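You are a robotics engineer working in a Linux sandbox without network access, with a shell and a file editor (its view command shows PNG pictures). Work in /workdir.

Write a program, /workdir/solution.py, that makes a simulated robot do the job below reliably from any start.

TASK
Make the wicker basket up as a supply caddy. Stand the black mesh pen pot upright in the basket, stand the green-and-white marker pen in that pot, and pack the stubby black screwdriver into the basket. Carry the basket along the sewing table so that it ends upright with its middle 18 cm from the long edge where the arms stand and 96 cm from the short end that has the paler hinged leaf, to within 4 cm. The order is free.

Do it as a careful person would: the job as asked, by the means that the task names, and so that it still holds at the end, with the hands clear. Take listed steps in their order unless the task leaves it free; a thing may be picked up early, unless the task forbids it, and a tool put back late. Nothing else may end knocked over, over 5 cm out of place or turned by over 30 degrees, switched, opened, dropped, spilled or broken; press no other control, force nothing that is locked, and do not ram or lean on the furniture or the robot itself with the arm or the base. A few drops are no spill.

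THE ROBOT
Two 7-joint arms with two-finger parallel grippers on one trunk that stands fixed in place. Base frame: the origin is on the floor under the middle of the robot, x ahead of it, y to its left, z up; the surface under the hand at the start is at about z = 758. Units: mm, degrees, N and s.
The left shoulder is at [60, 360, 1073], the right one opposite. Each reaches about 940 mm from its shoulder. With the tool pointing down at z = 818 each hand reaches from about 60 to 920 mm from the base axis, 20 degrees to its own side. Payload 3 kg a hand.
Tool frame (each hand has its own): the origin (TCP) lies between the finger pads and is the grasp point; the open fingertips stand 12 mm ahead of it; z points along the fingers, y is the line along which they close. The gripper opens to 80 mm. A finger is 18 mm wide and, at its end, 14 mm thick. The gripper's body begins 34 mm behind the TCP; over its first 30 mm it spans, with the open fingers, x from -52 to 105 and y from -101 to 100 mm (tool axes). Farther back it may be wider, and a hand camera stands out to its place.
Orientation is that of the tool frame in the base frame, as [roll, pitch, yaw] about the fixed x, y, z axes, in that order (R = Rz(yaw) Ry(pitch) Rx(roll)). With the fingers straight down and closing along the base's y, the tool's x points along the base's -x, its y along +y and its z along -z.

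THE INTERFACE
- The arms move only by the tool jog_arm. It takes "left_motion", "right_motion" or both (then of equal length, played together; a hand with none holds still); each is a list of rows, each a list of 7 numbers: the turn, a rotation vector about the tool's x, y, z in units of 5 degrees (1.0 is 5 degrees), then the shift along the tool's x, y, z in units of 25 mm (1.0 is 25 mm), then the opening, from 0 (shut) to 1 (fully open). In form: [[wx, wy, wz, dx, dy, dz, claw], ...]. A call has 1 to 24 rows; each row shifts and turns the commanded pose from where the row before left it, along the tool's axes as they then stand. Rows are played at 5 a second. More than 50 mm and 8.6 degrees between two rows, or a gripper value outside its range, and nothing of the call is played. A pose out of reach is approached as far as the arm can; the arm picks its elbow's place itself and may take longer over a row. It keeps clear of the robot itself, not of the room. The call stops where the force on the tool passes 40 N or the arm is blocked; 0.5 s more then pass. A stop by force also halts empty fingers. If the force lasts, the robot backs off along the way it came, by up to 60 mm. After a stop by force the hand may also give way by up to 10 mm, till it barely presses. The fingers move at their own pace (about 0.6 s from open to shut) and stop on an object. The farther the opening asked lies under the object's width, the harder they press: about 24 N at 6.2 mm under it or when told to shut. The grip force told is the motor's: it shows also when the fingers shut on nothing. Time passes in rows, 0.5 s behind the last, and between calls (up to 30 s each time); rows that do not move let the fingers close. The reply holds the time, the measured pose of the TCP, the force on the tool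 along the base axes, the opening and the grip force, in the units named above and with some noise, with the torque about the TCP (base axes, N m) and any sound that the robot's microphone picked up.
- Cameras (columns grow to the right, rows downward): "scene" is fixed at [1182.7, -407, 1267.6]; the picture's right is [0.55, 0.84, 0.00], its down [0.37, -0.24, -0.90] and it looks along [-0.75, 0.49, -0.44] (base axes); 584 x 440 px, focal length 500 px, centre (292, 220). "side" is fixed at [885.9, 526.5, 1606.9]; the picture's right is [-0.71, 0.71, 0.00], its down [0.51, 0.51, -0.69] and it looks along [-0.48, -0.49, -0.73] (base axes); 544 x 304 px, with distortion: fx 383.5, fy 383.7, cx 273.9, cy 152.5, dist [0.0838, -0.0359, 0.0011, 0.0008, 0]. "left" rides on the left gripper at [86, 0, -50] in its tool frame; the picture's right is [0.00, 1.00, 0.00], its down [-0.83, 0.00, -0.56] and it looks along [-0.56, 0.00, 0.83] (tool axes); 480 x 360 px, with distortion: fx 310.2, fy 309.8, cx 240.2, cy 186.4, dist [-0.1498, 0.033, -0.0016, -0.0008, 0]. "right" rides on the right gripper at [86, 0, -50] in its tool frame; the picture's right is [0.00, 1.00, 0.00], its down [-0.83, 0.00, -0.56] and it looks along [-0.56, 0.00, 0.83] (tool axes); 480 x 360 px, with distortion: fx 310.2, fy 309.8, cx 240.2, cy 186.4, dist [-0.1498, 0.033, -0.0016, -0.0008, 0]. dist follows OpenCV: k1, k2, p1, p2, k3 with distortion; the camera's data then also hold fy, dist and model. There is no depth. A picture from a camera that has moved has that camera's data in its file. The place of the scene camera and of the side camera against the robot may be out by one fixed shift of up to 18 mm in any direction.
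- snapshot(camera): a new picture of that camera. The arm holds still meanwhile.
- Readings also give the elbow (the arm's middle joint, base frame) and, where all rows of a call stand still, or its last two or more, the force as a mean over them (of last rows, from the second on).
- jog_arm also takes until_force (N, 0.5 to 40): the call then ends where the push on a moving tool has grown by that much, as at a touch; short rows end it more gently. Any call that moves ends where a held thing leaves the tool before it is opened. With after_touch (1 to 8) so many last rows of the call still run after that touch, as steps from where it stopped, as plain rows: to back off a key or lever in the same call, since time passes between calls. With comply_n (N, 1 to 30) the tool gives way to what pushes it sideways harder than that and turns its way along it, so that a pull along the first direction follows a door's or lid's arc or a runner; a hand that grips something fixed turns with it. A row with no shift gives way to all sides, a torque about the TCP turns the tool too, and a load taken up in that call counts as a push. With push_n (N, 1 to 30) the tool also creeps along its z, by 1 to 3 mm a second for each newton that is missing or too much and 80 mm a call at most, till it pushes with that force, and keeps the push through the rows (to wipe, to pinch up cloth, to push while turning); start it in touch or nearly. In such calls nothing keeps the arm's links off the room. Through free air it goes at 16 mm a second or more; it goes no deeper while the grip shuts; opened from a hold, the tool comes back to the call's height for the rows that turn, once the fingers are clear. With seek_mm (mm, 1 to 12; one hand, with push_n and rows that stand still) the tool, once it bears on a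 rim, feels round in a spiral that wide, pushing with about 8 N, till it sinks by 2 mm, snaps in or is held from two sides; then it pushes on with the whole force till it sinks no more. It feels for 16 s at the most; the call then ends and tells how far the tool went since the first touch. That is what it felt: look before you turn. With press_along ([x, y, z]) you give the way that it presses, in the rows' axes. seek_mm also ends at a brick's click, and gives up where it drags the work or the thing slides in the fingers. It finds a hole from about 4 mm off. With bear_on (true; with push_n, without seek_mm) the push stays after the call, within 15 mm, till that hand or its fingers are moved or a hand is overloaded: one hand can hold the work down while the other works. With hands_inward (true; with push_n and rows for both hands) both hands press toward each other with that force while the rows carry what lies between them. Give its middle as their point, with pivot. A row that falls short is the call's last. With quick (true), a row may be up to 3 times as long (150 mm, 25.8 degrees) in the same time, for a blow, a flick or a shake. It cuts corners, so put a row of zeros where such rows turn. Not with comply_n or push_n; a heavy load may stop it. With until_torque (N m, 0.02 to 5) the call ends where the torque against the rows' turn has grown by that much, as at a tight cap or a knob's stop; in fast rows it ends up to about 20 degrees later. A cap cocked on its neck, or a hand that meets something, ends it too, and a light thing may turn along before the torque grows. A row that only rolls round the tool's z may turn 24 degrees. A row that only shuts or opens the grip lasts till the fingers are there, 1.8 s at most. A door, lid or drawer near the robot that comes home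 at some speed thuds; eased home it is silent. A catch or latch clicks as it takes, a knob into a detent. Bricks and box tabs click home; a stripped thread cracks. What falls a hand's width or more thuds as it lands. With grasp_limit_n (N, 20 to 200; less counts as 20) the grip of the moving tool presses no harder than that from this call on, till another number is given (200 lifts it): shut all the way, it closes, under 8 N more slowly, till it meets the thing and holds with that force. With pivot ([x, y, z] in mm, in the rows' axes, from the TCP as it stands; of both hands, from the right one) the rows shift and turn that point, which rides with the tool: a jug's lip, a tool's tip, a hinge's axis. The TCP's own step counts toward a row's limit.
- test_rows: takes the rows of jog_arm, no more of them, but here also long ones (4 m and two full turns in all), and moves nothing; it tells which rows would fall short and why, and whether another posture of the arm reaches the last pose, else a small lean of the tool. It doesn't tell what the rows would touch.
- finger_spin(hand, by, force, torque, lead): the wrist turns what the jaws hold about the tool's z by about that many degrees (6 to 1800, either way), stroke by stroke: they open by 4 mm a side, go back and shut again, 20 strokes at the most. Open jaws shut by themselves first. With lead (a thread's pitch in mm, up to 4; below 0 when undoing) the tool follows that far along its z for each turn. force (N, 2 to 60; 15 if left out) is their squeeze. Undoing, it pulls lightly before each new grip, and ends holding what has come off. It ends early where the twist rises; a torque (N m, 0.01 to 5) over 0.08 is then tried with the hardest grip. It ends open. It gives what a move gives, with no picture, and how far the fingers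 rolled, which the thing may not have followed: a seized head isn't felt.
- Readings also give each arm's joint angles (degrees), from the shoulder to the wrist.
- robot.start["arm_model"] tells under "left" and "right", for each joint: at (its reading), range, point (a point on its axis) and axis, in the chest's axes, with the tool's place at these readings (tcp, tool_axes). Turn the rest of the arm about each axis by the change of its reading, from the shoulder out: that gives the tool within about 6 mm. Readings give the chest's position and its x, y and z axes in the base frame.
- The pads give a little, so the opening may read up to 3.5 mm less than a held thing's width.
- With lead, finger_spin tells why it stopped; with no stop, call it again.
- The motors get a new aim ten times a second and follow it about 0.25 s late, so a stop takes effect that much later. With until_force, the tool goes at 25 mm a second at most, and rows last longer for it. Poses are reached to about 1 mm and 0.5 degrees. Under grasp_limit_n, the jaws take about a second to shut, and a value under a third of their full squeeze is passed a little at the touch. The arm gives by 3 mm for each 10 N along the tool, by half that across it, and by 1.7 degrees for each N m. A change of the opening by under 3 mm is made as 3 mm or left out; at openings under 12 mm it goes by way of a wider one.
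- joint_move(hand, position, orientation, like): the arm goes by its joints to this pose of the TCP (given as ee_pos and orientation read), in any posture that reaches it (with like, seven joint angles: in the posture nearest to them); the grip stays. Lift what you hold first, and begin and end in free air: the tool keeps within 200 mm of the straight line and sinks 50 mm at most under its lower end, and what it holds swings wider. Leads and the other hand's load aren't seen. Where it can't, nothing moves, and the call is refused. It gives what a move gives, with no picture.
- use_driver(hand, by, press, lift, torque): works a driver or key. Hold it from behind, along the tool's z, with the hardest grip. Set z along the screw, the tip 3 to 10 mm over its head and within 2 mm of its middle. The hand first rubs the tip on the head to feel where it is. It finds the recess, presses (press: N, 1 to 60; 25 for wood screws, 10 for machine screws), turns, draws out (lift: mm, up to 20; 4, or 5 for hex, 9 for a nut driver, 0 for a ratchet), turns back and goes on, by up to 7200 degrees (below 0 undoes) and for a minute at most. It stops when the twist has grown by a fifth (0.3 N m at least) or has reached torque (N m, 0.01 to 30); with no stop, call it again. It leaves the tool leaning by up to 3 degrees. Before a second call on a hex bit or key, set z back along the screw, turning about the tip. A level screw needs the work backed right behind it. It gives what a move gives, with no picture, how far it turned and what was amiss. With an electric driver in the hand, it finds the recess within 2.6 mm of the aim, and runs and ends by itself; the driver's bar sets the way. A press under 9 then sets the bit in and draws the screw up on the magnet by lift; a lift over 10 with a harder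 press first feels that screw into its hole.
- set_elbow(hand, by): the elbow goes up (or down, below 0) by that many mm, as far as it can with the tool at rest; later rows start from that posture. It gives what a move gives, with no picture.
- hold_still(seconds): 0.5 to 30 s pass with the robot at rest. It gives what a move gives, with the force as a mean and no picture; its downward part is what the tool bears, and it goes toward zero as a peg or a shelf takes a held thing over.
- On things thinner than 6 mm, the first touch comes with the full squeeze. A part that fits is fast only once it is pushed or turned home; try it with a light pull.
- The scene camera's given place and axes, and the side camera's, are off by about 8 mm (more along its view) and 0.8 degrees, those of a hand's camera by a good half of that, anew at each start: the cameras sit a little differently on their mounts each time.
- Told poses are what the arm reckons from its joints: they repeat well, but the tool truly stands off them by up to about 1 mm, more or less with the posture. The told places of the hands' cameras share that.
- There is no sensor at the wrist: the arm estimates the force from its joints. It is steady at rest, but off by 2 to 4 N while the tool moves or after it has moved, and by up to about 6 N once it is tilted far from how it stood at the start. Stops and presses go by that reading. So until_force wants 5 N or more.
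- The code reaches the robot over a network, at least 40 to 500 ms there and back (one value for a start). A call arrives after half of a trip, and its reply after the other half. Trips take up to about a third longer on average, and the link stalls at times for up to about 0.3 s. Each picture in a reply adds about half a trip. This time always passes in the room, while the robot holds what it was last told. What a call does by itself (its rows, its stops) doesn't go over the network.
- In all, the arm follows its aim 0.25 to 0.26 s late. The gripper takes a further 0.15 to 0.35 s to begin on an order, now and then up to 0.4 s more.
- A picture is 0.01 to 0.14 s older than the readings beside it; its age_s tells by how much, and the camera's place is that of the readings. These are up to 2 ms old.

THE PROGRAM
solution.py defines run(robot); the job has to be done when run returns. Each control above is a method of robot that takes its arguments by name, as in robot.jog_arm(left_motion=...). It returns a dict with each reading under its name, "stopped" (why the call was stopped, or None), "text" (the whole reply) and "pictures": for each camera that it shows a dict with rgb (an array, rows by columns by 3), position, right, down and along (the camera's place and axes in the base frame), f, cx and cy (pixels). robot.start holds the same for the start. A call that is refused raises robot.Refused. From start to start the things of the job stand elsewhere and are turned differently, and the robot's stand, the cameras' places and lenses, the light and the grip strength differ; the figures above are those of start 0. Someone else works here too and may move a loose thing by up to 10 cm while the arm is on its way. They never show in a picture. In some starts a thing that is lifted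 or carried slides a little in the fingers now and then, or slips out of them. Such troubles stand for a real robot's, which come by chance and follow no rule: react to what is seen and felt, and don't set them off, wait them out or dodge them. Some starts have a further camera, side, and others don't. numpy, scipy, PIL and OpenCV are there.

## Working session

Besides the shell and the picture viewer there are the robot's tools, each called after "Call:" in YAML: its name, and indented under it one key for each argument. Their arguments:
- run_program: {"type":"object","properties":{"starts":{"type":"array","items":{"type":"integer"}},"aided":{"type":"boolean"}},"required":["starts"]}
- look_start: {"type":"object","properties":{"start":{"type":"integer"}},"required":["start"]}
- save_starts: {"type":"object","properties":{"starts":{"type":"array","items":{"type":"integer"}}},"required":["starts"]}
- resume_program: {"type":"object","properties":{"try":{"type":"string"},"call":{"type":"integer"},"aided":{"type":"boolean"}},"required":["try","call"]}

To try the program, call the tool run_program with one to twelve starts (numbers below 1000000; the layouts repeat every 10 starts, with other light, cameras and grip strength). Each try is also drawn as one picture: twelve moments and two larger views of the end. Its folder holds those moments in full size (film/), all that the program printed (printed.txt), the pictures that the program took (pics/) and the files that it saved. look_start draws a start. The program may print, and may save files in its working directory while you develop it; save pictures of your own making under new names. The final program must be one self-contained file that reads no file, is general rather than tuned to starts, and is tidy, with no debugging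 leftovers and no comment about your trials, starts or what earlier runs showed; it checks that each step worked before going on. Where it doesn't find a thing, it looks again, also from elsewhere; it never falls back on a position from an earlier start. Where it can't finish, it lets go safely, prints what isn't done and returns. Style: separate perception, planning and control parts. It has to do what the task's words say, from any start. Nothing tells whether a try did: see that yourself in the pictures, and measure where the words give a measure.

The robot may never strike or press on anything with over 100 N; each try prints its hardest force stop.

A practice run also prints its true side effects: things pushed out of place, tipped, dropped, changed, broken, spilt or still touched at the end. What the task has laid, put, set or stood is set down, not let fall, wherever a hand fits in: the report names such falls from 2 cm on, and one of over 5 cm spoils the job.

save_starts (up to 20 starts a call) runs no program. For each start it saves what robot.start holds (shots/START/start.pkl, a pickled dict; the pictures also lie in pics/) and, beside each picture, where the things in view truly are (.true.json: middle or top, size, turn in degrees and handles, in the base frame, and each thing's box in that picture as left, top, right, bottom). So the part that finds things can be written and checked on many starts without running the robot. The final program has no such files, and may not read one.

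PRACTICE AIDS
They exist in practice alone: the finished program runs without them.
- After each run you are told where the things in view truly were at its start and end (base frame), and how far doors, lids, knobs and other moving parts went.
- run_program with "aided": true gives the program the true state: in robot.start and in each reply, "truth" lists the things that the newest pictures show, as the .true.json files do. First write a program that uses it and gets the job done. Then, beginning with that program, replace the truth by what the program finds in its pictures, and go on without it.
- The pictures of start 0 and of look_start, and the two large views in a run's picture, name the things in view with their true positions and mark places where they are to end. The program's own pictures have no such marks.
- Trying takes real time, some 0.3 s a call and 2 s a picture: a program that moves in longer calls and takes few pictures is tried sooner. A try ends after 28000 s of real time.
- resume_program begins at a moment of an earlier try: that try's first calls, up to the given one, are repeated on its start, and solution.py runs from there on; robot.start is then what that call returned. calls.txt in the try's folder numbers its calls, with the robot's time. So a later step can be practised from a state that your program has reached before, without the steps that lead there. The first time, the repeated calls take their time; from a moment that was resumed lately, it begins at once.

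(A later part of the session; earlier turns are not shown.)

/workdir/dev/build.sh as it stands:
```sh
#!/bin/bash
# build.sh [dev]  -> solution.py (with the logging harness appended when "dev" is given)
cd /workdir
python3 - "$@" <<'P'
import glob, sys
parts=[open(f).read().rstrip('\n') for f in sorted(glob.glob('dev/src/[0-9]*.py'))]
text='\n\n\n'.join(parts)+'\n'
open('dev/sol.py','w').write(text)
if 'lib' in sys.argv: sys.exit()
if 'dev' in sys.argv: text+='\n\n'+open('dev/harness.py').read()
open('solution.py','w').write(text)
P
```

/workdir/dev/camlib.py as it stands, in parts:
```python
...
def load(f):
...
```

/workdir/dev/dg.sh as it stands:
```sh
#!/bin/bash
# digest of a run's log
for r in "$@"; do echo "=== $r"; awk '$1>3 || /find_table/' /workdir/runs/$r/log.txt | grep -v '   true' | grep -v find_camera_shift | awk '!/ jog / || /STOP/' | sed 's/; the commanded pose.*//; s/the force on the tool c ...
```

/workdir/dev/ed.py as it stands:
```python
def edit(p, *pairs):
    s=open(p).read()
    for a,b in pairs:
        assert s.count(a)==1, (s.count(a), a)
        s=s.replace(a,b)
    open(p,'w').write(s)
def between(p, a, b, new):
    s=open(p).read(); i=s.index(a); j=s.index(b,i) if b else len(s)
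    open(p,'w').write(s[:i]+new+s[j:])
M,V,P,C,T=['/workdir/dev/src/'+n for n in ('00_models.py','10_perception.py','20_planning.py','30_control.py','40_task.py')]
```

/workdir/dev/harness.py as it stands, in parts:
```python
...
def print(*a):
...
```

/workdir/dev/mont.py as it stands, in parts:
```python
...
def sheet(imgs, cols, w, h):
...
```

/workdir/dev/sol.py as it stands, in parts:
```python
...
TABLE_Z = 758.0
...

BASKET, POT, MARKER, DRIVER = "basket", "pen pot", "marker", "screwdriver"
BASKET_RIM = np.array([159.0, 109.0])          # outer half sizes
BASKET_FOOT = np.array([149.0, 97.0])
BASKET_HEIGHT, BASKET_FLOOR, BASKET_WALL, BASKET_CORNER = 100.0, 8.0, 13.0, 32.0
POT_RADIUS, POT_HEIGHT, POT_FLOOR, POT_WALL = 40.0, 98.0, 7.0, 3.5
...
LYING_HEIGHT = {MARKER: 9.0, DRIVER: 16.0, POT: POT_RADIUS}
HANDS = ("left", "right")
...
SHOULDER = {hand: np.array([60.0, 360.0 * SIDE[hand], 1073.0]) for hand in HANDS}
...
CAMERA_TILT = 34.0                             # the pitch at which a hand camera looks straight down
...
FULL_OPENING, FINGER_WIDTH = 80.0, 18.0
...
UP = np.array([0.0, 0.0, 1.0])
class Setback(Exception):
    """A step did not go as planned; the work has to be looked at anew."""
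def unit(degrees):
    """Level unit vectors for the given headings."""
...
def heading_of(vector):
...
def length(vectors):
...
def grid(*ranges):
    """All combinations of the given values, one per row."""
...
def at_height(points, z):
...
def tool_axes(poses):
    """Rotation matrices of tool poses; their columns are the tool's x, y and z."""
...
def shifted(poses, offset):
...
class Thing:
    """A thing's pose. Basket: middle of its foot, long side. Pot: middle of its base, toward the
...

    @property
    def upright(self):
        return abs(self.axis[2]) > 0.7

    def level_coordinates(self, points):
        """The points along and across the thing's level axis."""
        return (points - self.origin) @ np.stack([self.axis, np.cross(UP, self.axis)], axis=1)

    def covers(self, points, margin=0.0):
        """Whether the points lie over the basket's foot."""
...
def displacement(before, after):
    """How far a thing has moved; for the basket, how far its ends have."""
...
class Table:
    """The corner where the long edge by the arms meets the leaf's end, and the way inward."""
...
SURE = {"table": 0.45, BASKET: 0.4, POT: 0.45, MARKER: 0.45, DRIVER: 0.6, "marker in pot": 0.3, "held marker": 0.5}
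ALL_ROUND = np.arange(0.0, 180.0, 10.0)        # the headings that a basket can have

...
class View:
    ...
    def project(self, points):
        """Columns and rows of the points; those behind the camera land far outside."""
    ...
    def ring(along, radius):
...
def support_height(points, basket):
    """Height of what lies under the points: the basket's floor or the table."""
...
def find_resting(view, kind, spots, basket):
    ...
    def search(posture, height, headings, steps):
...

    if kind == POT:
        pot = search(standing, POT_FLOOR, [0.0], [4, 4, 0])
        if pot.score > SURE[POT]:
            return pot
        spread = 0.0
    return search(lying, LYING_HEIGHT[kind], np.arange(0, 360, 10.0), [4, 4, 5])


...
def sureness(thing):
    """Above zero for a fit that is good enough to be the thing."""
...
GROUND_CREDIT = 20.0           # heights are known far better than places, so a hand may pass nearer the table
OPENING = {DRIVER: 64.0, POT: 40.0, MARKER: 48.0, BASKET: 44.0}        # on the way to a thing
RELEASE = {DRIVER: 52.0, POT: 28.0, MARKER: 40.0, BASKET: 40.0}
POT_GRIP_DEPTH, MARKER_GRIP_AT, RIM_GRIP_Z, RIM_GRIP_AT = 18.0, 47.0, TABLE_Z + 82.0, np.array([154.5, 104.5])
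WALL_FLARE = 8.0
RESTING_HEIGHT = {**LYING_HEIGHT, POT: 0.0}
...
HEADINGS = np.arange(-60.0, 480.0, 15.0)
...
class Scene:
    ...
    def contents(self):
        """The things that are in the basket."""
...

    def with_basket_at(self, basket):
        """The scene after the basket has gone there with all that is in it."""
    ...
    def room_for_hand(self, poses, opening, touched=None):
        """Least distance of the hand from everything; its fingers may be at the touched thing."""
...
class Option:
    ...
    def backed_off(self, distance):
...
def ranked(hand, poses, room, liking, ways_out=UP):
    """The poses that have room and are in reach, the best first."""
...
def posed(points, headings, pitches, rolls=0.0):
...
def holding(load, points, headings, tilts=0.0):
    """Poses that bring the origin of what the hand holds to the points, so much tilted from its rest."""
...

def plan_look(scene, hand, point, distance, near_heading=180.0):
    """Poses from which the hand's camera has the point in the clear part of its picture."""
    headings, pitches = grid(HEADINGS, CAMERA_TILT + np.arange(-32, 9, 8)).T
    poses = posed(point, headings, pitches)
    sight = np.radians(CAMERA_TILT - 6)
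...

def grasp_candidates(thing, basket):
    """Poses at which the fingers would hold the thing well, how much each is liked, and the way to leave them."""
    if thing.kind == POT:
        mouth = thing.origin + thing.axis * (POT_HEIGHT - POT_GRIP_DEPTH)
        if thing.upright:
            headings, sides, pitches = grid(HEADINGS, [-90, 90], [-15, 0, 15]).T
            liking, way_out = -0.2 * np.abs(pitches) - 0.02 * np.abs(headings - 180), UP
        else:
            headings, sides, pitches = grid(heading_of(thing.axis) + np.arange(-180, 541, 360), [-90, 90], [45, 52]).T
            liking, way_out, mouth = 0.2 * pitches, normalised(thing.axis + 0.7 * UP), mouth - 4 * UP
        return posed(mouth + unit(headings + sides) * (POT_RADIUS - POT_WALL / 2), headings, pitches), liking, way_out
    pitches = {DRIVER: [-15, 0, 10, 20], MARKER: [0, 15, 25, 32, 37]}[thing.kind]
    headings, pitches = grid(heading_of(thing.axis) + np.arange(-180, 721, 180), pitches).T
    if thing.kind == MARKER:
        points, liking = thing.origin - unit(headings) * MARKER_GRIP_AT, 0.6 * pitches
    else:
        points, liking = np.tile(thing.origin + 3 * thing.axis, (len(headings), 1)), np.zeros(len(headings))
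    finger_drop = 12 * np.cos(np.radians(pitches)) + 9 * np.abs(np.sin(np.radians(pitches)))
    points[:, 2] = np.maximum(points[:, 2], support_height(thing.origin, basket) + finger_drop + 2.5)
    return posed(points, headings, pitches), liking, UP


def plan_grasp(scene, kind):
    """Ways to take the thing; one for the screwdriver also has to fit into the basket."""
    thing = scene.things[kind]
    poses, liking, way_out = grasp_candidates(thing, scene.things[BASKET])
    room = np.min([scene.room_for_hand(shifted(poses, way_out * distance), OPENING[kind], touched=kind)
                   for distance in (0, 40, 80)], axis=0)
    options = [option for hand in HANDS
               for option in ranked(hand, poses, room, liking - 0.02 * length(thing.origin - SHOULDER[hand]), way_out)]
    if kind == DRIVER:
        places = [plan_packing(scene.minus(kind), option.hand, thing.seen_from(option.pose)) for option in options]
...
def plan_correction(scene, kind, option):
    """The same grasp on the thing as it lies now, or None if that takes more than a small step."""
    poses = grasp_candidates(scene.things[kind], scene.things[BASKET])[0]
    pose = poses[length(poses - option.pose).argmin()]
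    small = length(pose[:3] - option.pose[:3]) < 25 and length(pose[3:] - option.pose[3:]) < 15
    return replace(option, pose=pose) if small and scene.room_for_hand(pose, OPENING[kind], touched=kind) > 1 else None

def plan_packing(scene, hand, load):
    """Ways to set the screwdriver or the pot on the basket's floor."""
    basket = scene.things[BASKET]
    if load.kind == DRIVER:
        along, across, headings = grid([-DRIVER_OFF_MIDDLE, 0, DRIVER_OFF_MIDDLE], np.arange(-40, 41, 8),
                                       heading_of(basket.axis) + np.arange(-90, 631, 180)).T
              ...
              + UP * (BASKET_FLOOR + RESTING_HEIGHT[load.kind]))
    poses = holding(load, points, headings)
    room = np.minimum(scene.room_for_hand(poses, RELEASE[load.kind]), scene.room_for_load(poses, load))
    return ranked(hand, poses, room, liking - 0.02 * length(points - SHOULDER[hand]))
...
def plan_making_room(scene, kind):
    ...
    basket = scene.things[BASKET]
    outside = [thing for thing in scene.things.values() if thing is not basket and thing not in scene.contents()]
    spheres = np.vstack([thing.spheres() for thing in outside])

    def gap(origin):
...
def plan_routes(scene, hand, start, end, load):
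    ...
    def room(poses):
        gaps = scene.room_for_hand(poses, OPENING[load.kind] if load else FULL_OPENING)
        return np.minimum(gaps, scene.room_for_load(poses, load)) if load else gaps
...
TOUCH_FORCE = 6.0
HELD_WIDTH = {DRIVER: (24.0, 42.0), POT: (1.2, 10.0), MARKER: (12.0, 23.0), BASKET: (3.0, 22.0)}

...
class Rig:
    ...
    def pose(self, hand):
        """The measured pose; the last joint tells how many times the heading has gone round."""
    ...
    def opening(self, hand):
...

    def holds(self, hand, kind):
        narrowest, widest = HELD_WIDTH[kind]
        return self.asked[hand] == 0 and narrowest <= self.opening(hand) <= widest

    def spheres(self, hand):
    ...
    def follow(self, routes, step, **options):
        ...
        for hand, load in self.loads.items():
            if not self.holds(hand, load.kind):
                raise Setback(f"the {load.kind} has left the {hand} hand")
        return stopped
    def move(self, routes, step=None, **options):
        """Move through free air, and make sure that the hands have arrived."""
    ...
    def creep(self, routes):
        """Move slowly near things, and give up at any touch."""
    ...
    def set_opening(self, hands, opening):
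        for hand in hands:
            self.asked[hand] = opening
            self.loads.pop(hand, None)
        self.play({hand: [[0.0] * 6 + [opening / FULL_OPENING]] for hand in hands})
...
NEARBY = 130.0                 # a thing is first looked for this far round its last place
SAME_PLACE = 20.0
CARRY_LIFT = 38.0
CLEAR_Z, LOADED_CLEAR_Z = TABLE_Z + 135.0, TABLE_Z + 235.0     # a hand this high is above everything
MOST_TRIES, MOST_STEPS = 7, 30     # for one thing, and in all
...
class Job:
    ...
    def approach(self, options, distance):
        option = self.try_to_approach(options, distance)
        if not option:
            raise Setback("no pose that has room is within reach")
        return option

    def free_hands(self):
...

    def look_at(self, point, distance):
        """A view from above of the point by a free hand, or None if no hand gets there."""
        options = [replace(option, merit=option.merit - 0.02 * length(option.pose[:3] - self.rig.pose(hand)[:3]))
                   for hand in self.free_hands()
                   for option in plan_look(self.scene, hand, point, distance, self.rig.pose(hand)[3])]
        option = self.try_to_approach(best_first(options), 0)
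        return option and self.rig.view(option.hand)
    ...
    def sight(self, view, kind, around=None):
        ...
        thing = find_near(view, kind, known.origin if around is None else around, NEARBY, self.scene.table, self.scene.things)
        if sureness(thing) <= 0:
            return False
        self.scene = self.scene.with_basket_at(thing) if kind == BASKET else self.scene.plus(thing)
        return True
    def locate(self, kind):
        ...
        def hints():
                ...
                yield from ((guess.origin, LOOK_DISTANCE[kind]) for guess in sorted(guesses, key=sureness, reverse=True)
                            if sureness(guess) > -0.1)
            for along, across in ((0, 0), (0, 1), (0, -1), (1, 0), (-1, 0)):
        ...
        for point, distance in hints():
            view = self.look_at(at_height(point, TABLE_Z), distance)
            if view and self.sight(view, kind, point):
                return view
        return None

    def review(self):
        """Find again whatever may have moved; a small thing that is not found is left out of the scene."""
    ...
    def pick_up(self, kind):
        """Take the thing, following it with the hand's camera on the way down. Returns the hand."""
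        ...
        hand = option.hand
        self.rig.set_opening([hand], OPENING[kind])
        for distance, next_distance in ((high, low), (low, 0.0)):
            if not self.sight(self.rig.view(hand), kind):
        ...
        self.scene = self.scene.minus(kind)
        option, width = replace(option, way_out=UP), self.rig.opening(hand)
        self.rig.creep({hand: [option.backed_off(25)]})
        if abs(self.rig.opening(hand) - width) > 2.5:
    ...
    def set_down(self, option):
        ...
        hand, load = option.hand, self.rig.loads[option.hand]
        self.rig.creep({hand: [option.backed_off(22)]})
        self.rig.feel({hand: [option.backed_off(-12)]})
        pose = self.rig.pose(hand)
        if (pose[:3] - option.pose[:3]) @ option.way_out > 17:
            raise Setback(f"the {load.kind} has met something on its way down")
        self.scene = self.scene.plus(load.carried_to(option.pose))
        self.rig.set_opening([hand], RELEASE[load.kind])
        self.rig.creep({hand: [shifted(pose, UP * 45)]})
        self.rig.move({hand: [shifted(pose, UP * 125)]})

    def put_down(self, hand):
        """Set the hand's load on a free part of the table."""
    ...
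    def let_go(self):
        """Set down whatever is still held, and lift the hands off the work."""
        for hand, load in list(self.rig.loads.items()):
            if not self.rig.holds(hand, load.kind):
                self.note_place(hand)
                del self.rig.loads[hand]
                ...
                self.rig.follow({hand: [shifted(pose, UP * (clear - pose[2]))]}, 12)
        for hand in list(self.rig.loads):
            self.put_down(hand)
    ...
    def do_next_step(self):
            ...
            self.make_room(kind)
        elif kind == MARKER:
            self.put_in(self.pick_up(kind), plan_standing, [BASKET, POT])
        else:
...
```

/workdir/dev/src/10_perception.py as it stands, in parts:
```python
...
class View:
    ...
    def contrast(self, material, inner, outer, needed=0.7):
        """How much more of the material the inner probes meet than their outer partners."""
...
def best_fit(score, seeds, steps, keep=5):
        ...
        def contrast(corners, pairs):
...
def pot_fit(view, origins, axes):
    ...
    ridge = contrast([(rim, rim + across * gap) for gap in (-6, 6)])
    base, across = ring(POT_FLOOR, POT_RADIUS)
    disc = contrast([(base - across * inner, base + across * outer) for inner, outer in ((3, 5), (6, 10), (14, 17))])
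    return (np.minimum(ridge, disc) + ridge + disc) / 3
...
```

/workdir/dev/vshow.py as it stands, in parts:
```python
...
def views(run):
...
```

```bash
cd /workdir; cat dev/t_views.py; cat dev/t_pot.py; cat dev/t_plan.py; cat dev/vshow.py
```

```text
import sys, glob
sys.path.insert(0,'/workdir/dev')
from vshow import *
from t_draw import draw
np.set_printoptions(precision=1,suppress=True,linewidth=160)
def table_of(T):
    t=T["table front"]["top"]; return Table(np.array([t[0]-180,t[1]+860,758.]),unit(0.))
def true_things(T):
    k={}
    b=T['finished-work basket']; k[BASKET]=Thing(BASKET,at_height(b['centre'],TABLE_Z),unit(b['yaw']))
    if 'pen pot' in T: k[POT]=Thing(POT,np.array(T['pen pot']['centre'])-UP*49,UP)
    if 'marker pen' in T: k[MARKER]=Thing(MARKER,np.array(T['marker pen']['centre']),unit(T['marker pen']['yaw']))
    if 'stubby screwdriver' in T: k[DRIVER]=Thing(DRIVER,np.array(T['stubby screwdriver']['handles'][0]),unit(T['stubby screwdriver']['yaw']))
    return k
if __name__=='__main__':
    kind={'b':BASKET,'p':POT,'m':MARKER,'d':DRIVER}[sys.argv[1]]; maps=sys.argv[2].split(',') if sys.argv[2]!='-' else []; out=[]
    for a in sys.argv[3:]:
        run,ids=a.split(':'); ids=[int(i) for i in ids.split(',')] if ids else None; run=glob.glob('/workdir/runs/'+run)[0]
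        for d in views(run):
            if ids and d['id'] not in ids: continue
            v,rig=view_of(d); k=true_things(d['truth']); f=find_near(v,kind,k[kind].origin,130,table_of(d["truth"]),k); e=f.origin-k[kind].origin
            print(run[-8:],d['id'],d['caller'],'%.2f'%f.score,e,'along %.1f'%(e@k[kind].axis),'hd %.0f'%wrapped(heading_of(f.axis)-heading_of(k[kind].axis)))
            im=d['picture']['rgb'].copy(); draw(im,v,f); out.append((f"{run.split('start')[-1]} v{d['id']}",im[...,::-1]))
            for m in maps: out.append((m,np.repeat((np.nan_to_num(v.maps[m],nan=0.3)*255).astype(np.uint8)[...,None],3,2)))
    cv2.imwrite('/workdir/dev/m.png',sheet(out,4,480,360))
import sys, glob, time
sys.path.insert(0,'/workdir/dev')
from t_views import *
import sol
rows=[]
for run in sorted(glob.glob('/workdir/runs/0[01]*')):
    if not (int(run.split('/')[-1][:3])>=9): continue
    for d in views(run):
        if POT in [l[0] for l in d['loads'].values()] or 'pen pot' not in d['truth'] or 'finished-work basket' not in d['truth']: continue
        v,rig=view_of(d); k=true_things(d['truth'])
        c,r=v.project(k[POT].origin+UP*49)
        tab=d['truth'].get('table front')
        spots=at_height(grid(np.arange(430,920,7),np.arange(-900,760,7)),TABLE_Z)
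        far=spots[length((spots-k[POT].origin)[:,:2])>95]
        f=find_resting(v,POT,far,k[BASKET]) if d['id']%3==0 else None
        t=None
        if 20<c<460 and 20<r<300:
            t=find_near(v,POT,k[POT].origin+[3,3,0],130,k)
        rows.append((run[-10:],d['id'],d['caller'],t and (round(t.score,2),t.upright,round(length(t.origin-k[POT].origin))),f and (round(f.score,2),f.upright,f.origin[:2].round())))
ts=[r for r in rows if r[3]]
print(len(ts),'true views; lowest:')
for r in sorted(ts,key=lambda r:r[3][0]*(r[3][1] and r[3][2]<15))[:22]: print(r[:4])
print('pct',np.percentile([r[3][0] for r in ts],[10,25,50,75,90]),'err',np.percentile([r[3][2] for r in ts],[50,75,90]))
print('false:')
for r in sorted([r for r in rows if r[4]],key=lambda r:-r[4][0])[:8]: print(r[:3],r[4])
print('false upright:')
for r in sorted([r for r in rows if r[4] and r[4][1]],key=lambda r:-r[4][0])[:8]: print(r[:3],r[4])
import sys, json, time
sys.path.insert(0,'/workdir/dev')
from sol import *
np.set_printoptions(precision=0,suppress=True,linewidth=160)
def scene_of(s):
    T={}
    for c in ('scene','left','right'):
        T.update({x['name']:x for x in json.load(open(f'shots/{s}/pics/000_{c}.true.json'))['things']})
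    tf=T['table front']['top']; table=Table(np.array([tf[0]-180,tf[1]+860,TABLE_Z]),unit(0.))
    b=T['finished-work basket']; m=T['marker pen']; d=T['stubby screwdriver']
    return Scene(table,{BASKET:Thing(BASKET,at_height(b['centre'],TABLE_Z),unit(b['yaw'])),POT:Thing(POT,at_height(T['pen pot']['centre'],TABLE_Z),UP),
        MARKER:Thing(MARKER,np.array(m['centre']),unit(m['yaw'])),DRIVER:Thing(DRIVER,np.array(d['handles'][0]),unit(d['yaw']))})
if __name__=='__main__':
  for s in sys.argv[1:]:
    sc=scene_of(s); print('==',s,{k[:3]:(t.origin[:2],round(float(heading_of(t.axis)))) for k,t in sc.things.items()})
    for kind in (DRIVER,POT,MARKER):
        t0=time.time(); g=plan_grasp(sc,kind)
        if not g:
            tg=plan_making_room(sc,kind); print('  room',tg and tg.origin-sc.things[BASKET].origin,'%.1fs'%(time.time()-t0))
            sc=sc.with_basket_at(tg); g=plan_grasp(sc,kind)
        g=g[0]; load=sc.things[kind].seen_from(g.pose); r=sc.room_for_hand(g.pose,OPENING[kind],kind); sc=sc.minus(kind)
        p=(plan_standing(sc,g.hand,load) if kind==MARKER else plan_packing(sc,g.hand,load))[0]
        th=load.carried_to(p.pose)
        print(' ',kind[:6],g.hand,g.pose,'room %.0f reach %.0f'%(r,reach_margin(g.hand,g.pose)),'->',p.pose,'room %.0f/%.0f reach %.0f'%(sc.room_for_hand(p.pose,RELEASE[kind],POT if kind==MARKER else None),sc.room_for_load(p.pose,load),reach_margin(p.hand,p.pose)),'at',sc.things[BASKET].level_coordinates(th.origin),'%.1fs'%(time.time()-t0))
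        if kind==MARKER:
            h=p.pose[3]; lean=normalised(UP*91-unit(h)*39); th=Thing(MARKER,sc.things[POT].origin+UP*7+unit(h)*12+lean*67,lean)
        sc=sc.plus(th)
    b=sc.things[BASKET]; hd=heading_of(b.axis)-wrapped(heading_of(b.axis),90)
    c=plan_carry(sc,Thing(BASKET,sc.table.place(*GOAL),unit(hd)))
    print('  carry',[(h,b.level_coordinates(o.pose[:3]),o.pose[3:],round(float(sc.room_for_hand(o.pose,44,BASKET)))) for h,o in c[0].grips.items()] if c else None, c and round(c[0].merit))
import sys, pickle
sys.path.insert(0,'/workdir/dev')
from sol import *
from mont import sheet
def views(run):
    with open(run+'/views.pkl','rb') as f:
        while True:
            try: d=pickle.load(f)
            except EOFError: return
            d['picture']['rgb']=cv2.imdecode(d['picture']['rgb'],1); yield d
class _R: pass
def view_of(d):
    rig=Rig.__new__(Rig); rig.readings=dict(d['readings'],pictures={d['hand']:d['picture']}); rig.tints={d['hand']:d['tint']}
    rig.camera_shifts={d['hand']:[d['shift']]*5 if 'shift' in d else []}
    rig.loads={h:Thing(*l) for h,l in d['loads'].items()}
    return rig.view(d['hand'],fresh=False),rig
NAMES={BASKET:'finished-work basket',POT:'pen pot',MARKER:'marker pen',DRIVER:'stubby screwdriver'}
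if __name__=='__main__':
    out=[]
    for a in sys.argv[1:]:
        run,ids=a.split(':'); ids=[int(i) for i in ids.split(',')] if ids else None
        import glob; run=glob.glob('/workdir/runs/'+run)[0]
        for d in views(run):
            if ids is None or d['id'] in ids:
                v,_=view_of(d); im=d['picture']['rgb'].copy(); m=np.isnan(v.maps['wood']); im[m]=im[m]*0.7+[60,0,0]
                out.append((f"{run.split('start')[-1]} v{d['id']} c{d['call']} {d['hand']} {d['caller']}",im[...,::-1]))
    cv2.imwrite('/workdir/dev/m.png',sheet(out,4 if len(out)>6 else 3,480,360))
```

```bash
cd /workdir; W=170 dev/dg.sh 013_start16 | head -20; grep -n find_thing runs/013_start16/log.txt | cut -c1-200; python3 dev/vshow.py 013_start16:
```

```text
=== 013_start16
 5 164.2 v1 pen pot score 0.39 at [583.4 543.1 798. ] hd 67 el 0 ERR [-2.6 1.1 0. ] 0 (tilt 90) 1.0s
 5 164.2 >> look_at [646. 482. 758.] 
 8 169.0 v2 pen pot score 0.41 at [584.4 544.9 798. ] hd -111 el 0 ERR [-1.6 2.9 0. ] 0 (tilt 90) 0.9s
 8 169.0 >> look_at [506. 542. 758.] 
 11 173.7 v3 pen pot score 0.35 at [585.4 543.6 798. ] hd 70 el 0 ERR [-0.6 1.6 0. ] 0 (tilt 90) 1.1s
 14 180.1 v4 pen pot score 0.63 at [586.4 542.3 798. ] hd 68 el 0 ERR [0.4 0.3 0. ] 0 (tilt 90) 1.4s
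 16 185.8 v5 pen pot score 0.68 at [585.4 542. 798. ] hd 68 el 0 ERR [-0.6 0. 0. ] 0 (tilt 90) 1.6s
 17 193.9 PRINT False [594. 561.8 812.2 67.9 -0. -0.4]
 19 196.5 PRINT width 77.2 20.9
 20 198.4 PRINT width 77.2 (([586., 542., 822.]), 157.0, 91)
 21 198.4 test left hand would fall short: row 5 (row 5: joint 2, 5 at its end (1 is at the shoulder); short by 66.0 mm and 1.0 degrees; another posture of the arm reache
 21 198.4 PRINT 0 70 False -8.0
 22 198.4 test left hand would fall short: row 4, 5 (row 4: joint 2, 5 at its end (1 is at the shoulder); short by 11.0 mm and 20.0 degrees; another posture of the arm re
 22 198.4 PRINT 0 80 False -8.0
 23 198.4 test left hand would fall short: row 4, 5 (row 4: joint 5 at its end (1 is at the shoulder); short by 17.0 mm and 35.0 degrees; another posture of the arm reach
 23 198.4 PRINT 0 90 False -9.0
 24 198.4 PRINT 30 70 True 39.0
 25 198.4 PRINT 30 80 True 40.0
 26 198.4 PRINT 30 90 True 40.0
5:  5 164.2 find_thing v1 pen pot score 0.39 at [583.4 543.1 798. ] hd 67 el 0 ERR [-2.6  1.1  0. ] 0 (tilt 90) 1.0s
10:  8 169.0 find_thing v2 pen pot score 0.41 at [584.4 544.9 798. ] hd -111 el 0 ERR [-1.6  2.9  0. ] 0 (tilt 90) 0.9s
15: 11 173.7 find_thing v3 pen pot score 0.35 at [585.4 543.6 798. ] hd 70 el 0 ERR [-0.6  1.6  0. ] 0 (tilt 90) 1.1s
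19: 14 180.1 find_thing v4 pen pot score 0.63 at [586.4 542.3 798. ] hd 68 el 0 ERR [0.4 0.3 0. ] 0 (tilt 90) 1.4s
23: 16 185.8 find_thing v5 pen pot score 0.68 at [585.4 542.  798. ] hd 68 el 0 ERR [-0.6  0.   0. ] 0 (tilt 90) 1.6s
```

View /workdir/dev/m.png

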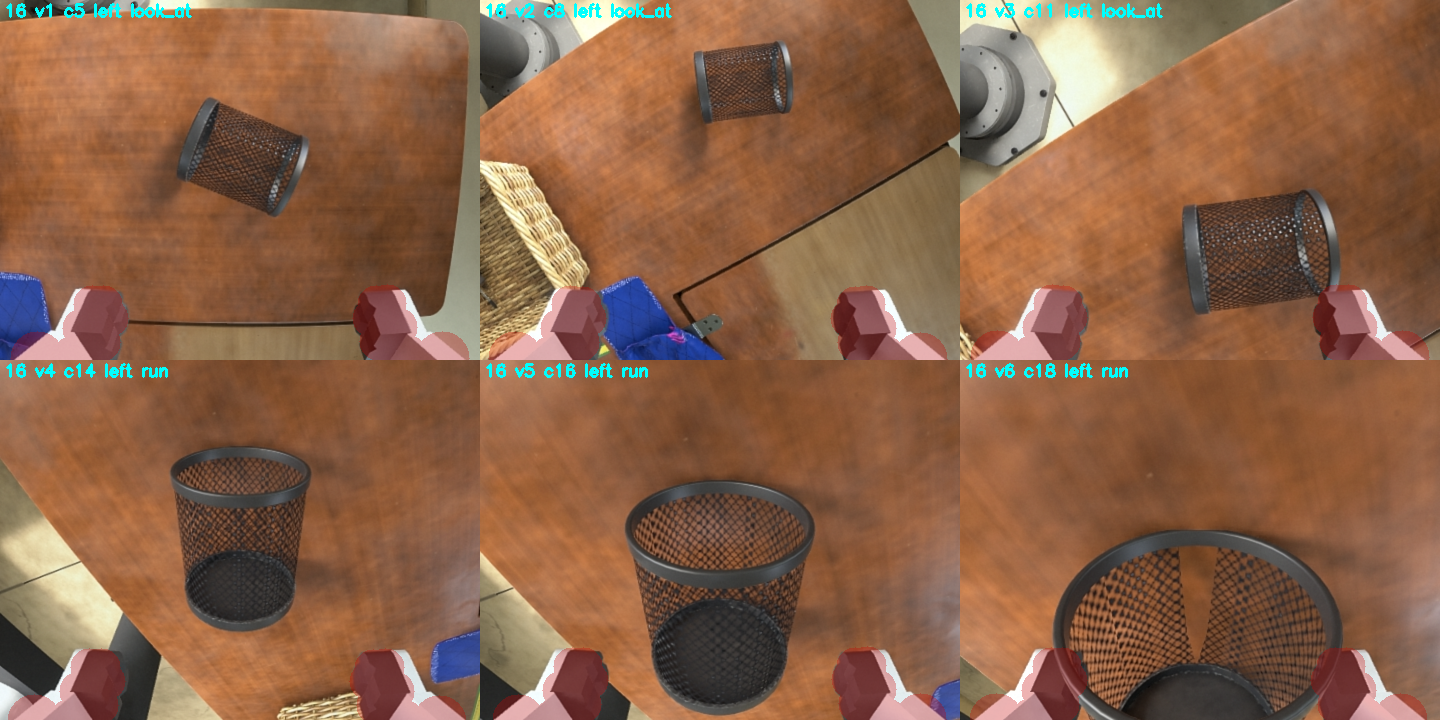

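```bash
cd /workdir/dev; cat > t_lying.py <<'E'
from t_views import *
c=np.array([586.,542,798]); ax=unit(68.)
tab=Table(np.array([430., 800, TABLE_Z]), unit(0.)); k={BASKET: Thing(BASKET, np.array([610., 100, 758]), unit(90.))}
for d in views('/workdir/runs/013_start16'):
    if d['id']>5: break
    v,rig=view_of(d); f=find_near(v,POT,c-49*ax,130,tab,k)
    flip=best_fit(lambda p: pot_fit(v,at_height(p,798.),unit(p[:,2])),np.array([[*(c+49*ax)[:2],248.]]),[4,4,5])[1]
    st=best_fit(lambda p: pot_fit(v,at_height(p,758.),np.tile(UP,(len(p),1))),np.c_[c[:2]+grid(*[np.arange(-130,131,6)]*2),np.zeros(44*44)],[4,4,0])[1]
    print(d['id'],'%.2f'%f.score,f.origin+49*f.axis-c,heading_of(f.axis).round(),'flipped %.2f standing %.2f'%(flip,st))
E
python3 - <<'E'
from ed import *
edit(V,("""    disc = contrast([(base - across * inner, base + across * outer) for inner, outer in ((3, 5), (6, 10), (14, 17))])""",
"""    disc = contrast([(base - radial * inner, base + across * outer) for inner, outer in ((3, 5), (6, 10), (14, 17))])"""))
E
./build.sh lib; python3 t_lying.py
sed -i 's/base, across = ring(POT_FLOOR, POT_RADIUS)/base, across = ring(POT_FLOOR - 3, POT_RADIUS)/' src/10_perception.py; ./build.sh lib; python3 t_lying.py
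```

```text
1 0.42 [-2.1  0.8  0. ] 68.0 flipped 0.36 standing 0.22
2 0.42 [-1.1  3.7  0. ] -111.0 flipped 0.42 standing 0.22
3 0.42 [-2.6  2.   0. ] 68.0 flipped 0.31 standing 0.18
4 0.63 [0.4 0.3 0. ] 68.0 flipped 0.40 standing 0.20
5 0.68 [-0.6  0.   0. ] 68.0 flipped 0.40 standing 0.22
1 0.44 [-2.6  1.1  0. ] 67.0 flipped 0.37 standing 0.21
2 0.46 [-0.6  2.4  0. ] -111.0 flipped 0.46 standing 0.22
3 0.44 [-3.6  1.6  0. ] 67.0 flipped 0.34 standing 0.17
4 0.63 [ 0.4 -0.2  0. ] 68.0 flipped 0.39 standing 0.20
5 0.65 [-0.1  1.8  0. ] 68.0 flipped 0.39 standing 0.21
```

```bash
cd /workdir/dev; cat > t_l2.py <<'E'
from t_views import *
out=[]
for d in views('/workdir/runs/013_start16'):
    if d['id']>3: break
    v,rig=view_of(d)
    c,r=v.project(np.array([586.,542,798])); c=int(c); r=int(r)
    sl=(slice(max(r-90,0),max(r-90,0)+180),slice(max(c-120,0),max(c-120,0)+240))
    out.append(('rgb',cv2.resize(d['picture']['rgb'][sl][...,::-1],(480,360))))
    for m in ('black','white'): out.append((m,cv2.resize(np.repeat((np.nan_to_num(v.maps[m],nan=0.3)*255).astype(np.uint8)[...,None],3,2)[sl],(480,360))))
cv2.imwrite('/workdir/dev/m.png',sheet(out,3,480,360))
E
python3 t_l2.py
```

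```text
(no output)
```

View /workdir/dev/m.png

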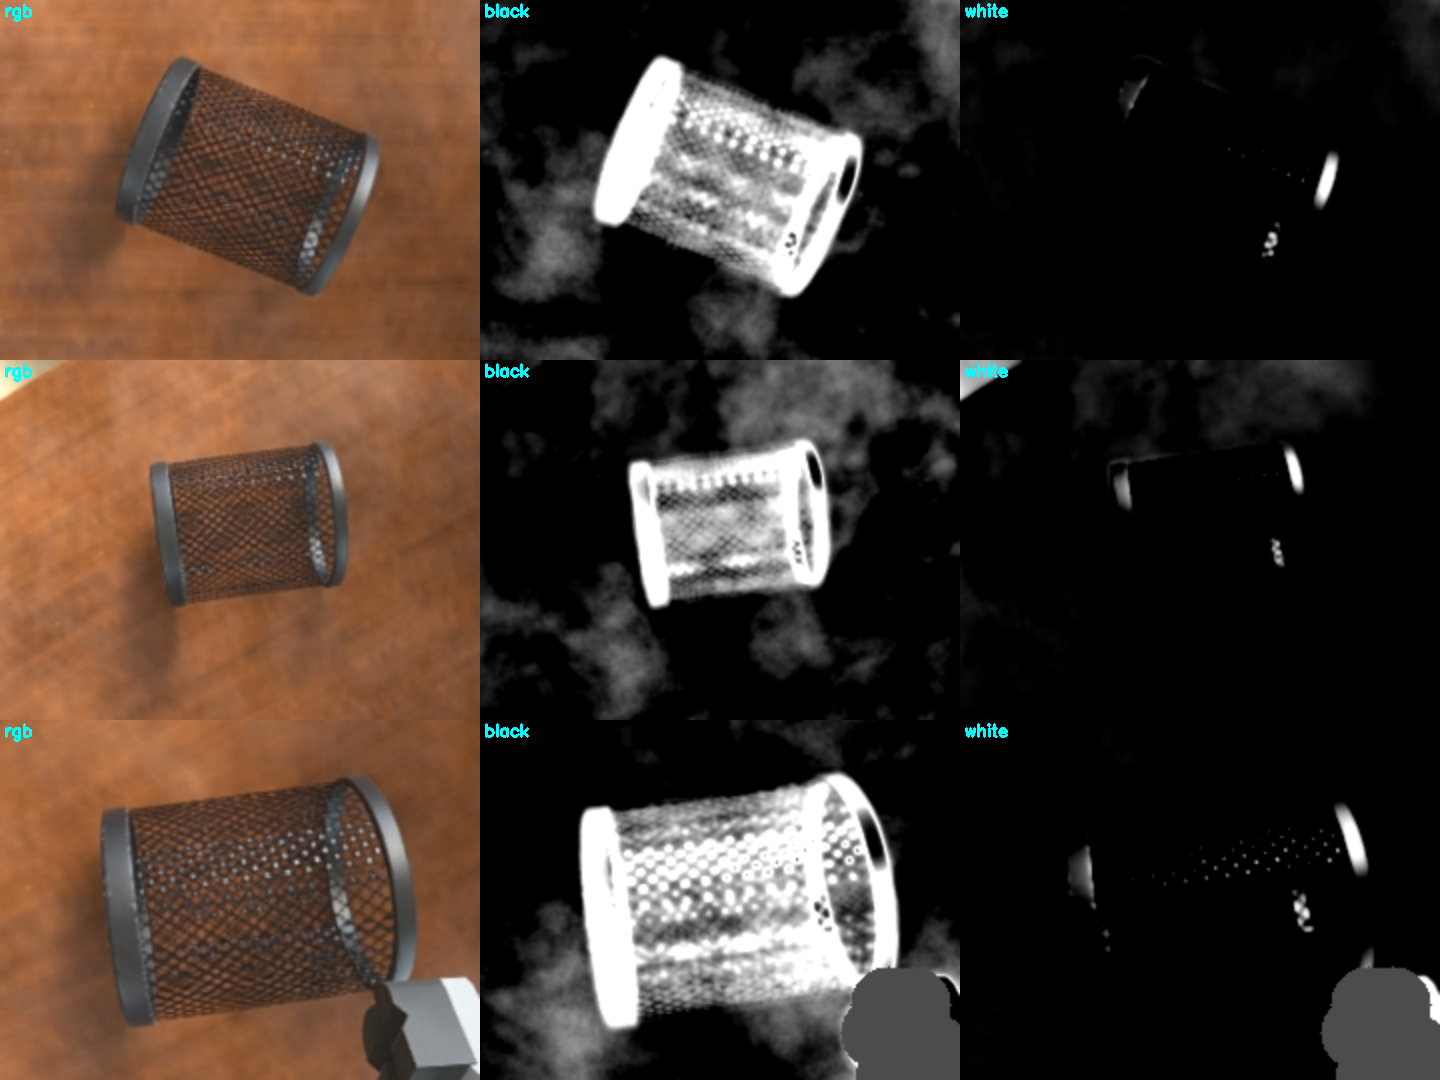

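```bash
cd /workdir/dev; cp -r src src_bak_a; python3 - <<'E'
from ed import *
edit(V,("ring(POT_FLOOR - 3, POT_RADIUS)","ring(POT_FLOOR, POT_RADIUS)"),
("""    if kind == POT:
        pot = search(standing, POT_FLOOR, [0.0], [4, 4, 0])
        if pot.score > SURE[POT]:
            return pot
        spread = 0.0
    return search(lying, LYING_HEIGHT[kind], np.arange(0, 360, 10.0), [4, 4, 5])
""","""    fits = [search(standing, POT_FLOOR, [0.0], [4, 4, 0])] if kind == POT else []
    if not fits or sureness(fits[0]) < 0:
        fits.append(search(lying, LYING_HEIGHT[kind], np.arange(0, 360, 10.0), [4, 4, 5]))
    return max(fits, key=sureness)
"""),
("""ALL_ROUND =""","""LIKELY = -0.15                 # a fit this far short of sure is worth a second look
ALL_ROUND ="""))
edit(M,("""BASKET, POT, MARKER, DRIVER = "basket", "pen pot", "marker", "screwdriver"
""","""BASKET, POT, MARKER, DRIVER = "basket", "pen pot", "marker", "screwdriver"
LYING_POT = "lying pen pot"                    # is taken round its outside, a standing one by its wall
"""),
("""    def level_coordinates(self""","""    @property
    def grip(self):
        \"\"\"What the fingers have to deal with.\"\"\"
        return LYING_POT if self.kind == POT and not self.upright else self.kind

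    def level_coordinates(self"""))
edit(P,("""OPENING = {DRIVER: 64.0, POT: 40.0, MARKER: 48.0, BASKET: 44.0}        # on the way to a thing
RELEASE = {DRIVER: 52.0, POT: 28.0, MARKER: 40.0, BASKET: 40.0}
POT_GRIP_DEPTH, MARKER_GRIP_AT, RIM_GRIP_Z, RIM_GRIP_AT = 18.0, 47.0, TABLE_Z + 82.0, np.array([154.5, 104.5])
""","""OPENING = {DRIVER: 64.0, POT: 40.0, LYING_POT: FULL_OPENING, MARKER: 48.0, BASKET: 44.0}       # on the way to a thing
RELEASE = {DRIVER: 52.0, POT: 28.0, LYING_POT: FULL_OPENING, MARKER: 40.0, BASKET: 40.0}
GRIP_AT = {DRIVER: 3.0, POT: 80.0, LYING_POT: 71.0, MARKER: 47.0}      # along the thing's axis
RIM_GRIP_Z, RIM_GRIP_AT = TABLE_Z + 82.0, np.array([154.5, 104.5])
"""),
("""    def with_basket_at(self""","""    def loose(self):
        \"\"\"The small things that are outside the basket.\"\"\"
        return [thing for kind, thing in self.things.items() if kind != BASKET and thing not in self.contents()]

    def with_basket_at(self"""),
('''def plan_look(scene, hand, point, distance, near_heading=180.0):
    """Poses from which the hand's camera has the point in the clear part of its picture."""
    headings, pitches = grid(HEADINGS, CAMERA_TILT + np.arange(-32, 9, 8)).T
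''','''def plan_look(scene, hand, point, distance, near_heading, along=None):
    """Poses from which the hand's camera has the point in the clear part of its picture:
    from above, or at a slant along a heading."""
    headings, pitches = (grid(HEADINGS, CAMERA_TILT + np.arange(-32, 9, 8)) if along is None
                         else grid(along + np.arange(-180, 721, 180), [-8, 0])).T
'''),
("""    poses, liking, way_out = grasp_candidates(thing, scene.things[BASKET])
    room = np.min([scene.room_for_hand(shifted(poses, way_out * distance), OPENING[kind], touched=kind)
                   for distance in (0, 40, 80)], axis=0)
    options = [option for hand in HANDS
               for option in ranked(hand, poses, room, liking - 0.02 * length(thing.origin - SHOULDER[hand]), way_out)]
""","""    poses, liking = grasp_candidates(thing, scene.things[BASKET])
    room = np.min([scene.room_for_hand(shifted(poses, UP * height), OPENING[thing.grip], touched=kind)
                   for height in (0, 40, 80)], axis=0)
    options = [option for hand in HANDS
               for option in ranked(hand, poses, room, liking - 0.02 * length(thing.origin - SHOULDER[hand]))]
"""),
("""    poses = grasp_candidates(scene.things[kind], scene.things[BASKET])[0]
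""","""    thing = scene.things[kind]
    poses, _ = grasp_candidates(thing, scene.things[BASKET])
"""),
("small and scene.room_for_hand(pose, OPENING[kind], touched=kind)","small and scene.room_for_hand(pose, OPENING[thing.grip], touched=kind)"),
("""    poses = holding(load, points, headings)
    room = np.minimum(scene.room_for_hand(poses, FULL_OPENING)""","""    poses = holding(load, points, headings, -10.0 if load.grip == LYING_POT else 0.0)      # keeps the wrist off the table
    room = np.minimum(scene.room_for_hand(poses, FULL_OPENING)"""),
("""    basket = scene.things[BASKET]
    arrived = scene.with_basket_at(target)
    frame""","""    if any(target.covers(thing.spheres()[:, :3], 10).any() for thing in scene.loose()):
        return []
    basket = scene.things[BASKET]
    arrived = scene.with_basket_at(target)
    frame"""),
("""    outside = [thing for thing in scene.things.values() if thing is not basket and thing not in scene.contents()]
    spheres = np.vstack([thing.spheres() for thing in outside])
""","""    spheres = np.vstack([thing.spheres() for thing in scene.loose()])
"""),
("OPENING[load.kind] if load else","OPENING[load.grip] if load else"),
)
between(P,"def grasp_candidates","def plan_grasp",'''def grasp_candidates(thing, basket):
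    """Poses at which the fingers would hold the thing well, and how much each is liked."""
    point = thing.origin + thing.axis * GRIP_AT[thing.grip]
    if thing.grip == POT:
        headings, sides, pitches = grid(HEADINGS, [-90, 90], [-15, 0, 15]).T
        poses = posed(point + unit(headings + sides) * (POT_RADIUS - POT_WALL / 2), headings, pitches)
        return poses, -0.2 * np.abs(pitches) - 0.02 * np.abs(headings - 180)
    if thing.grip == LYING_POT:
        headings, rises = grid(heading_of(thing.axis) + [0, 360], [14, 22]).T
        return posed(point + np.outer(rises, UP), headings, 0.0), -rises
    pitches = {DRIVER: [-15, 0, 10, 20], MARKER: [0, 15, 25, 32, 37]}[thing.kind]
    headings, pitches = grid(heading_of(thing.axis) + np.arange(-180, 721, 180), pitches).T
    if thing.kind == MARKER:
        poses, liking = posed(thing.origin - unit(headings) * GRIP_AT[MARKER], headings, pitches), 0.6 * pitches
    else:
        poses, liking = posed(point, headings, pitches), np.zeros(len(headings))
    finger_drop = 12 * np.cos(np.radians(pitches)) + 9 * np.abs(np.sin(np.radians(pitches)))
    poses[:, 2] = np.maximum(poses[:, 2], support_height(thing.origin, basket) + finger_drop + 2.5)
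    return poses, liking


''')
edit(C,("HELD_WIDTH = {DRIVER: (24.0, 42.0), POT: (1.2, 10.0), MARKER: (12.0, 23.0), BASKET: (3.0, 22.0)}",
"HELD_WIDTH = {DRIVER: (24.0, 42.0), POT: (1.2, 10.0), LYING_POT: (60.0, 79.5), MARKER: (12.0, 23.0), BASKET: (3.0, 22.0)}"),
("""    def holds(self, hand, kind):
        narrowest, widest = HELD_WIDTH[kind]
        return self.asked[hand] == 0 and narrowest <= self.opening(hand) <= widest
""","""    def has_lost_load(self, hand):
        return self.opening(hand) < HELD_WIDTH[self.loads[hand].grip][0]
"""),
("""            if not self.holds(hand, load.kind):
                raise Setback(f"the {load.kind} has left""","""            if self.has_lost_load(hand):
                raise Setback(f"the {load.kind} has left"""),
("""        for hand in hands:
            if not self.holds(hand, thing.kind):
""","""        narrowest, widest = HELD_WIDTH[thing.grip]
        for hand in hands:
            if not narrowest <= self.opening(hand) <= widest:
"""))
edit(T,("""    def look_at(self, point, distance):
        \"\"\"A view from above of the point by a free hand, or None if no hand gets there.\"\"\"""",
"""    def look_at(self, point, distance, along=None):
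        \"\"\"A view of the point by a free hand, or None if no hand gets there.\"\"\""""),
("self.rig.pose(hand)[3])]\n        option = self.try","self.rig.pose(hand)[3], along)]\n        option = self.try"),
("""        if sureness(thing) <= 0:
            return False
        self.scene = self.scene.with""","""        as_expected = known and displacement(known, thing) < SAME_PLACE / 2 and known.axis @ thing.axis > 0.95
        if sureness(thing) <= (LIKELY if as_expected else 0):
            return False
        self.scene = self.scene.with"""),
("if sureness(guess) > -0.1)","if sureness(guess) > LIKELY)"),
("""            view = self.look_at(at_height(point, TABLE_Z), distance)
            if view and self.sight""","""            view = self.look_at(at_height(point, TABLE_Z), distance)
            guess = view and kind == POT and find_near(view, kind, point, NEARBY, self.scene.table, self.scene.things)
            if guess and not guess.upright and sureness(guess) > LIKELY:       # from above, its two ends look alike
                point = guess.origin + guess.axis * POT_HEIGHT / 2
                view = self.look_at(point, distance - 80, along=heading_of(guess.axis))
            if view and self.sight"""),
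("""        self.rig.set_opening([hand], OPENING[kind])
""","""        self.rig.set_opening([hand], OPENING[self.scene.things[kind].grip])
"""),
("""            if not option:
                raise Setback(f"the {kind} has been moved")
""","""            if not option:
                self.doubts.discard(kind)
                raise Setback(f"the {kind} has been moved")
"""),
("""        option, width = replace(option, way_out=UP), self.rig.opening(hand)
""","""        width = self.rig.opening(hand)
"""),
("""        self.rig.creep({hand: [option.backed_off(22)]})
""","""        self.rig.creep({hand: [option.backed_off(EARLY_TOUCH[load.kind] + 5)]})
"""),
("@ option.way_out > 17:","@ option.way_out > EARLY_TOUCH[load.kind]:"),
("""        self.rig.set_opening([hand], RELEASE[load.kind])
        self.rig.creep({hand: [shifted(pose, UP * 45)]})
        self.rig.move({hand: [shifted(pose, UP * 125)]})
""","""        self.rig.set_opening([hand], RELEASE[load.grip])
        free = shifted(pose, -tool_axes(pose)[:, 2] * (35 if load.grip == LYING_POT else 0))
        self.rig.creep({hand: [free, shifted(free, UP * 45)]})
        self.rig.move({hand: [shifted(free, UP * 125)]})
"""),
("""            if not self.rig.holds(hand, load.kind):
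""","""            if self.rig.has_lost_load(hand):
"""),
("for hand, load in list(self.rig.loads.items()):","for hand in list(self.rig.loads):"),
("""        elif kind == MARKER:
            self.put_in""","""        elif self.scene.things[kind].grip == LYING_POT:
            self.put_down(self.pick_up(kind))
        elif kind == MARKER:
            self.put_in"""),
("CARRY_LIFT = 38.0\n","EARLY_TOUCH = {DRIVER: 30.0, POT: 15.0, MARKER: 17.0}      # a load may hang this much lower than it was taken\nCARRY_LIFT = 38.0\n"),
)
E
./build.sh lib; python3 t_lying.py; python3 t_plan.py 0 4 | cut -c1-170; sed -i 's/t=find_near(v,POT,k\[POT\].origin+\[3,3,0\],130,k)/t=find_near(v,POT,k[POT].origin+[3,3,0],130,table_of(d["truth"]),k)/; s/or .finished-work basket. not in d\[.truth.\]: continue/or "finished-work basket" not in d["truth"] or "table front" not in d["truth"] or d["truth"]["pen pot"]["tilt"]>20: continue/' t_pot.py; time python3 t_pot.py
```

```text
1 0.42 [-2.1  0.8  0. ] 68.0 flipped 0.36 standing 0.22
2 0.42 [-1.1  3.7  0. ] -111.0 flipped 0.42 standing 0.22
3 0.42 [-2.6  2.   0. ] 68.0 flipped 0.31 standing 0.18
4 0.63 [0.4 0.3 0. ] 68.0 flipped 0.40 standing 0.20
5 0.68 [-0.6  0.   0. ] 68.0 flipped 0.40 standing 0.22Traceback (most recent call last):
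  File "/workdir/dev/t_plan.py", line 15, in <module>
    sc=scene_of(s); print('==',s,{k[:3]:(t.origin[:2],round(float(heading_of(t.axis)))) for k,t in sc.things.items()})
  File "/workdir/dev/t_plan.py", line 8, in scene_of
    T.update({x['name']:x for x in json.load(open(f'shots/{s}/pics/000_{c}.true.json'))['things']})
                                             ~~~~^^^^^^^^^^^^^^^^^^^^^^^^^^^^^^^^^^^^^
FileNotFoundError: [Errno 2] No such file or directory: 'shots/0/pics/000_scene.true.json'
Traceback (most recent call last):
  File "/workdir/dev/t_pot.py", line 8, in <module>
    for d in views(run):
             ~~~~~^^^^^
  File "/workdir/dev/vshow.py", line 6, in views
    with open(run+'/views.pkl','rb') as f:
         ~~~~^^^^^^^^^^^^^^^^^^^^^^^
FileNotFoundError: [Errno 2] No such file or directory: '/workdir/runs/012_start16/views.pkl'

real	7m18.446s
user	5m37.136s
sys	1m16.038s
```

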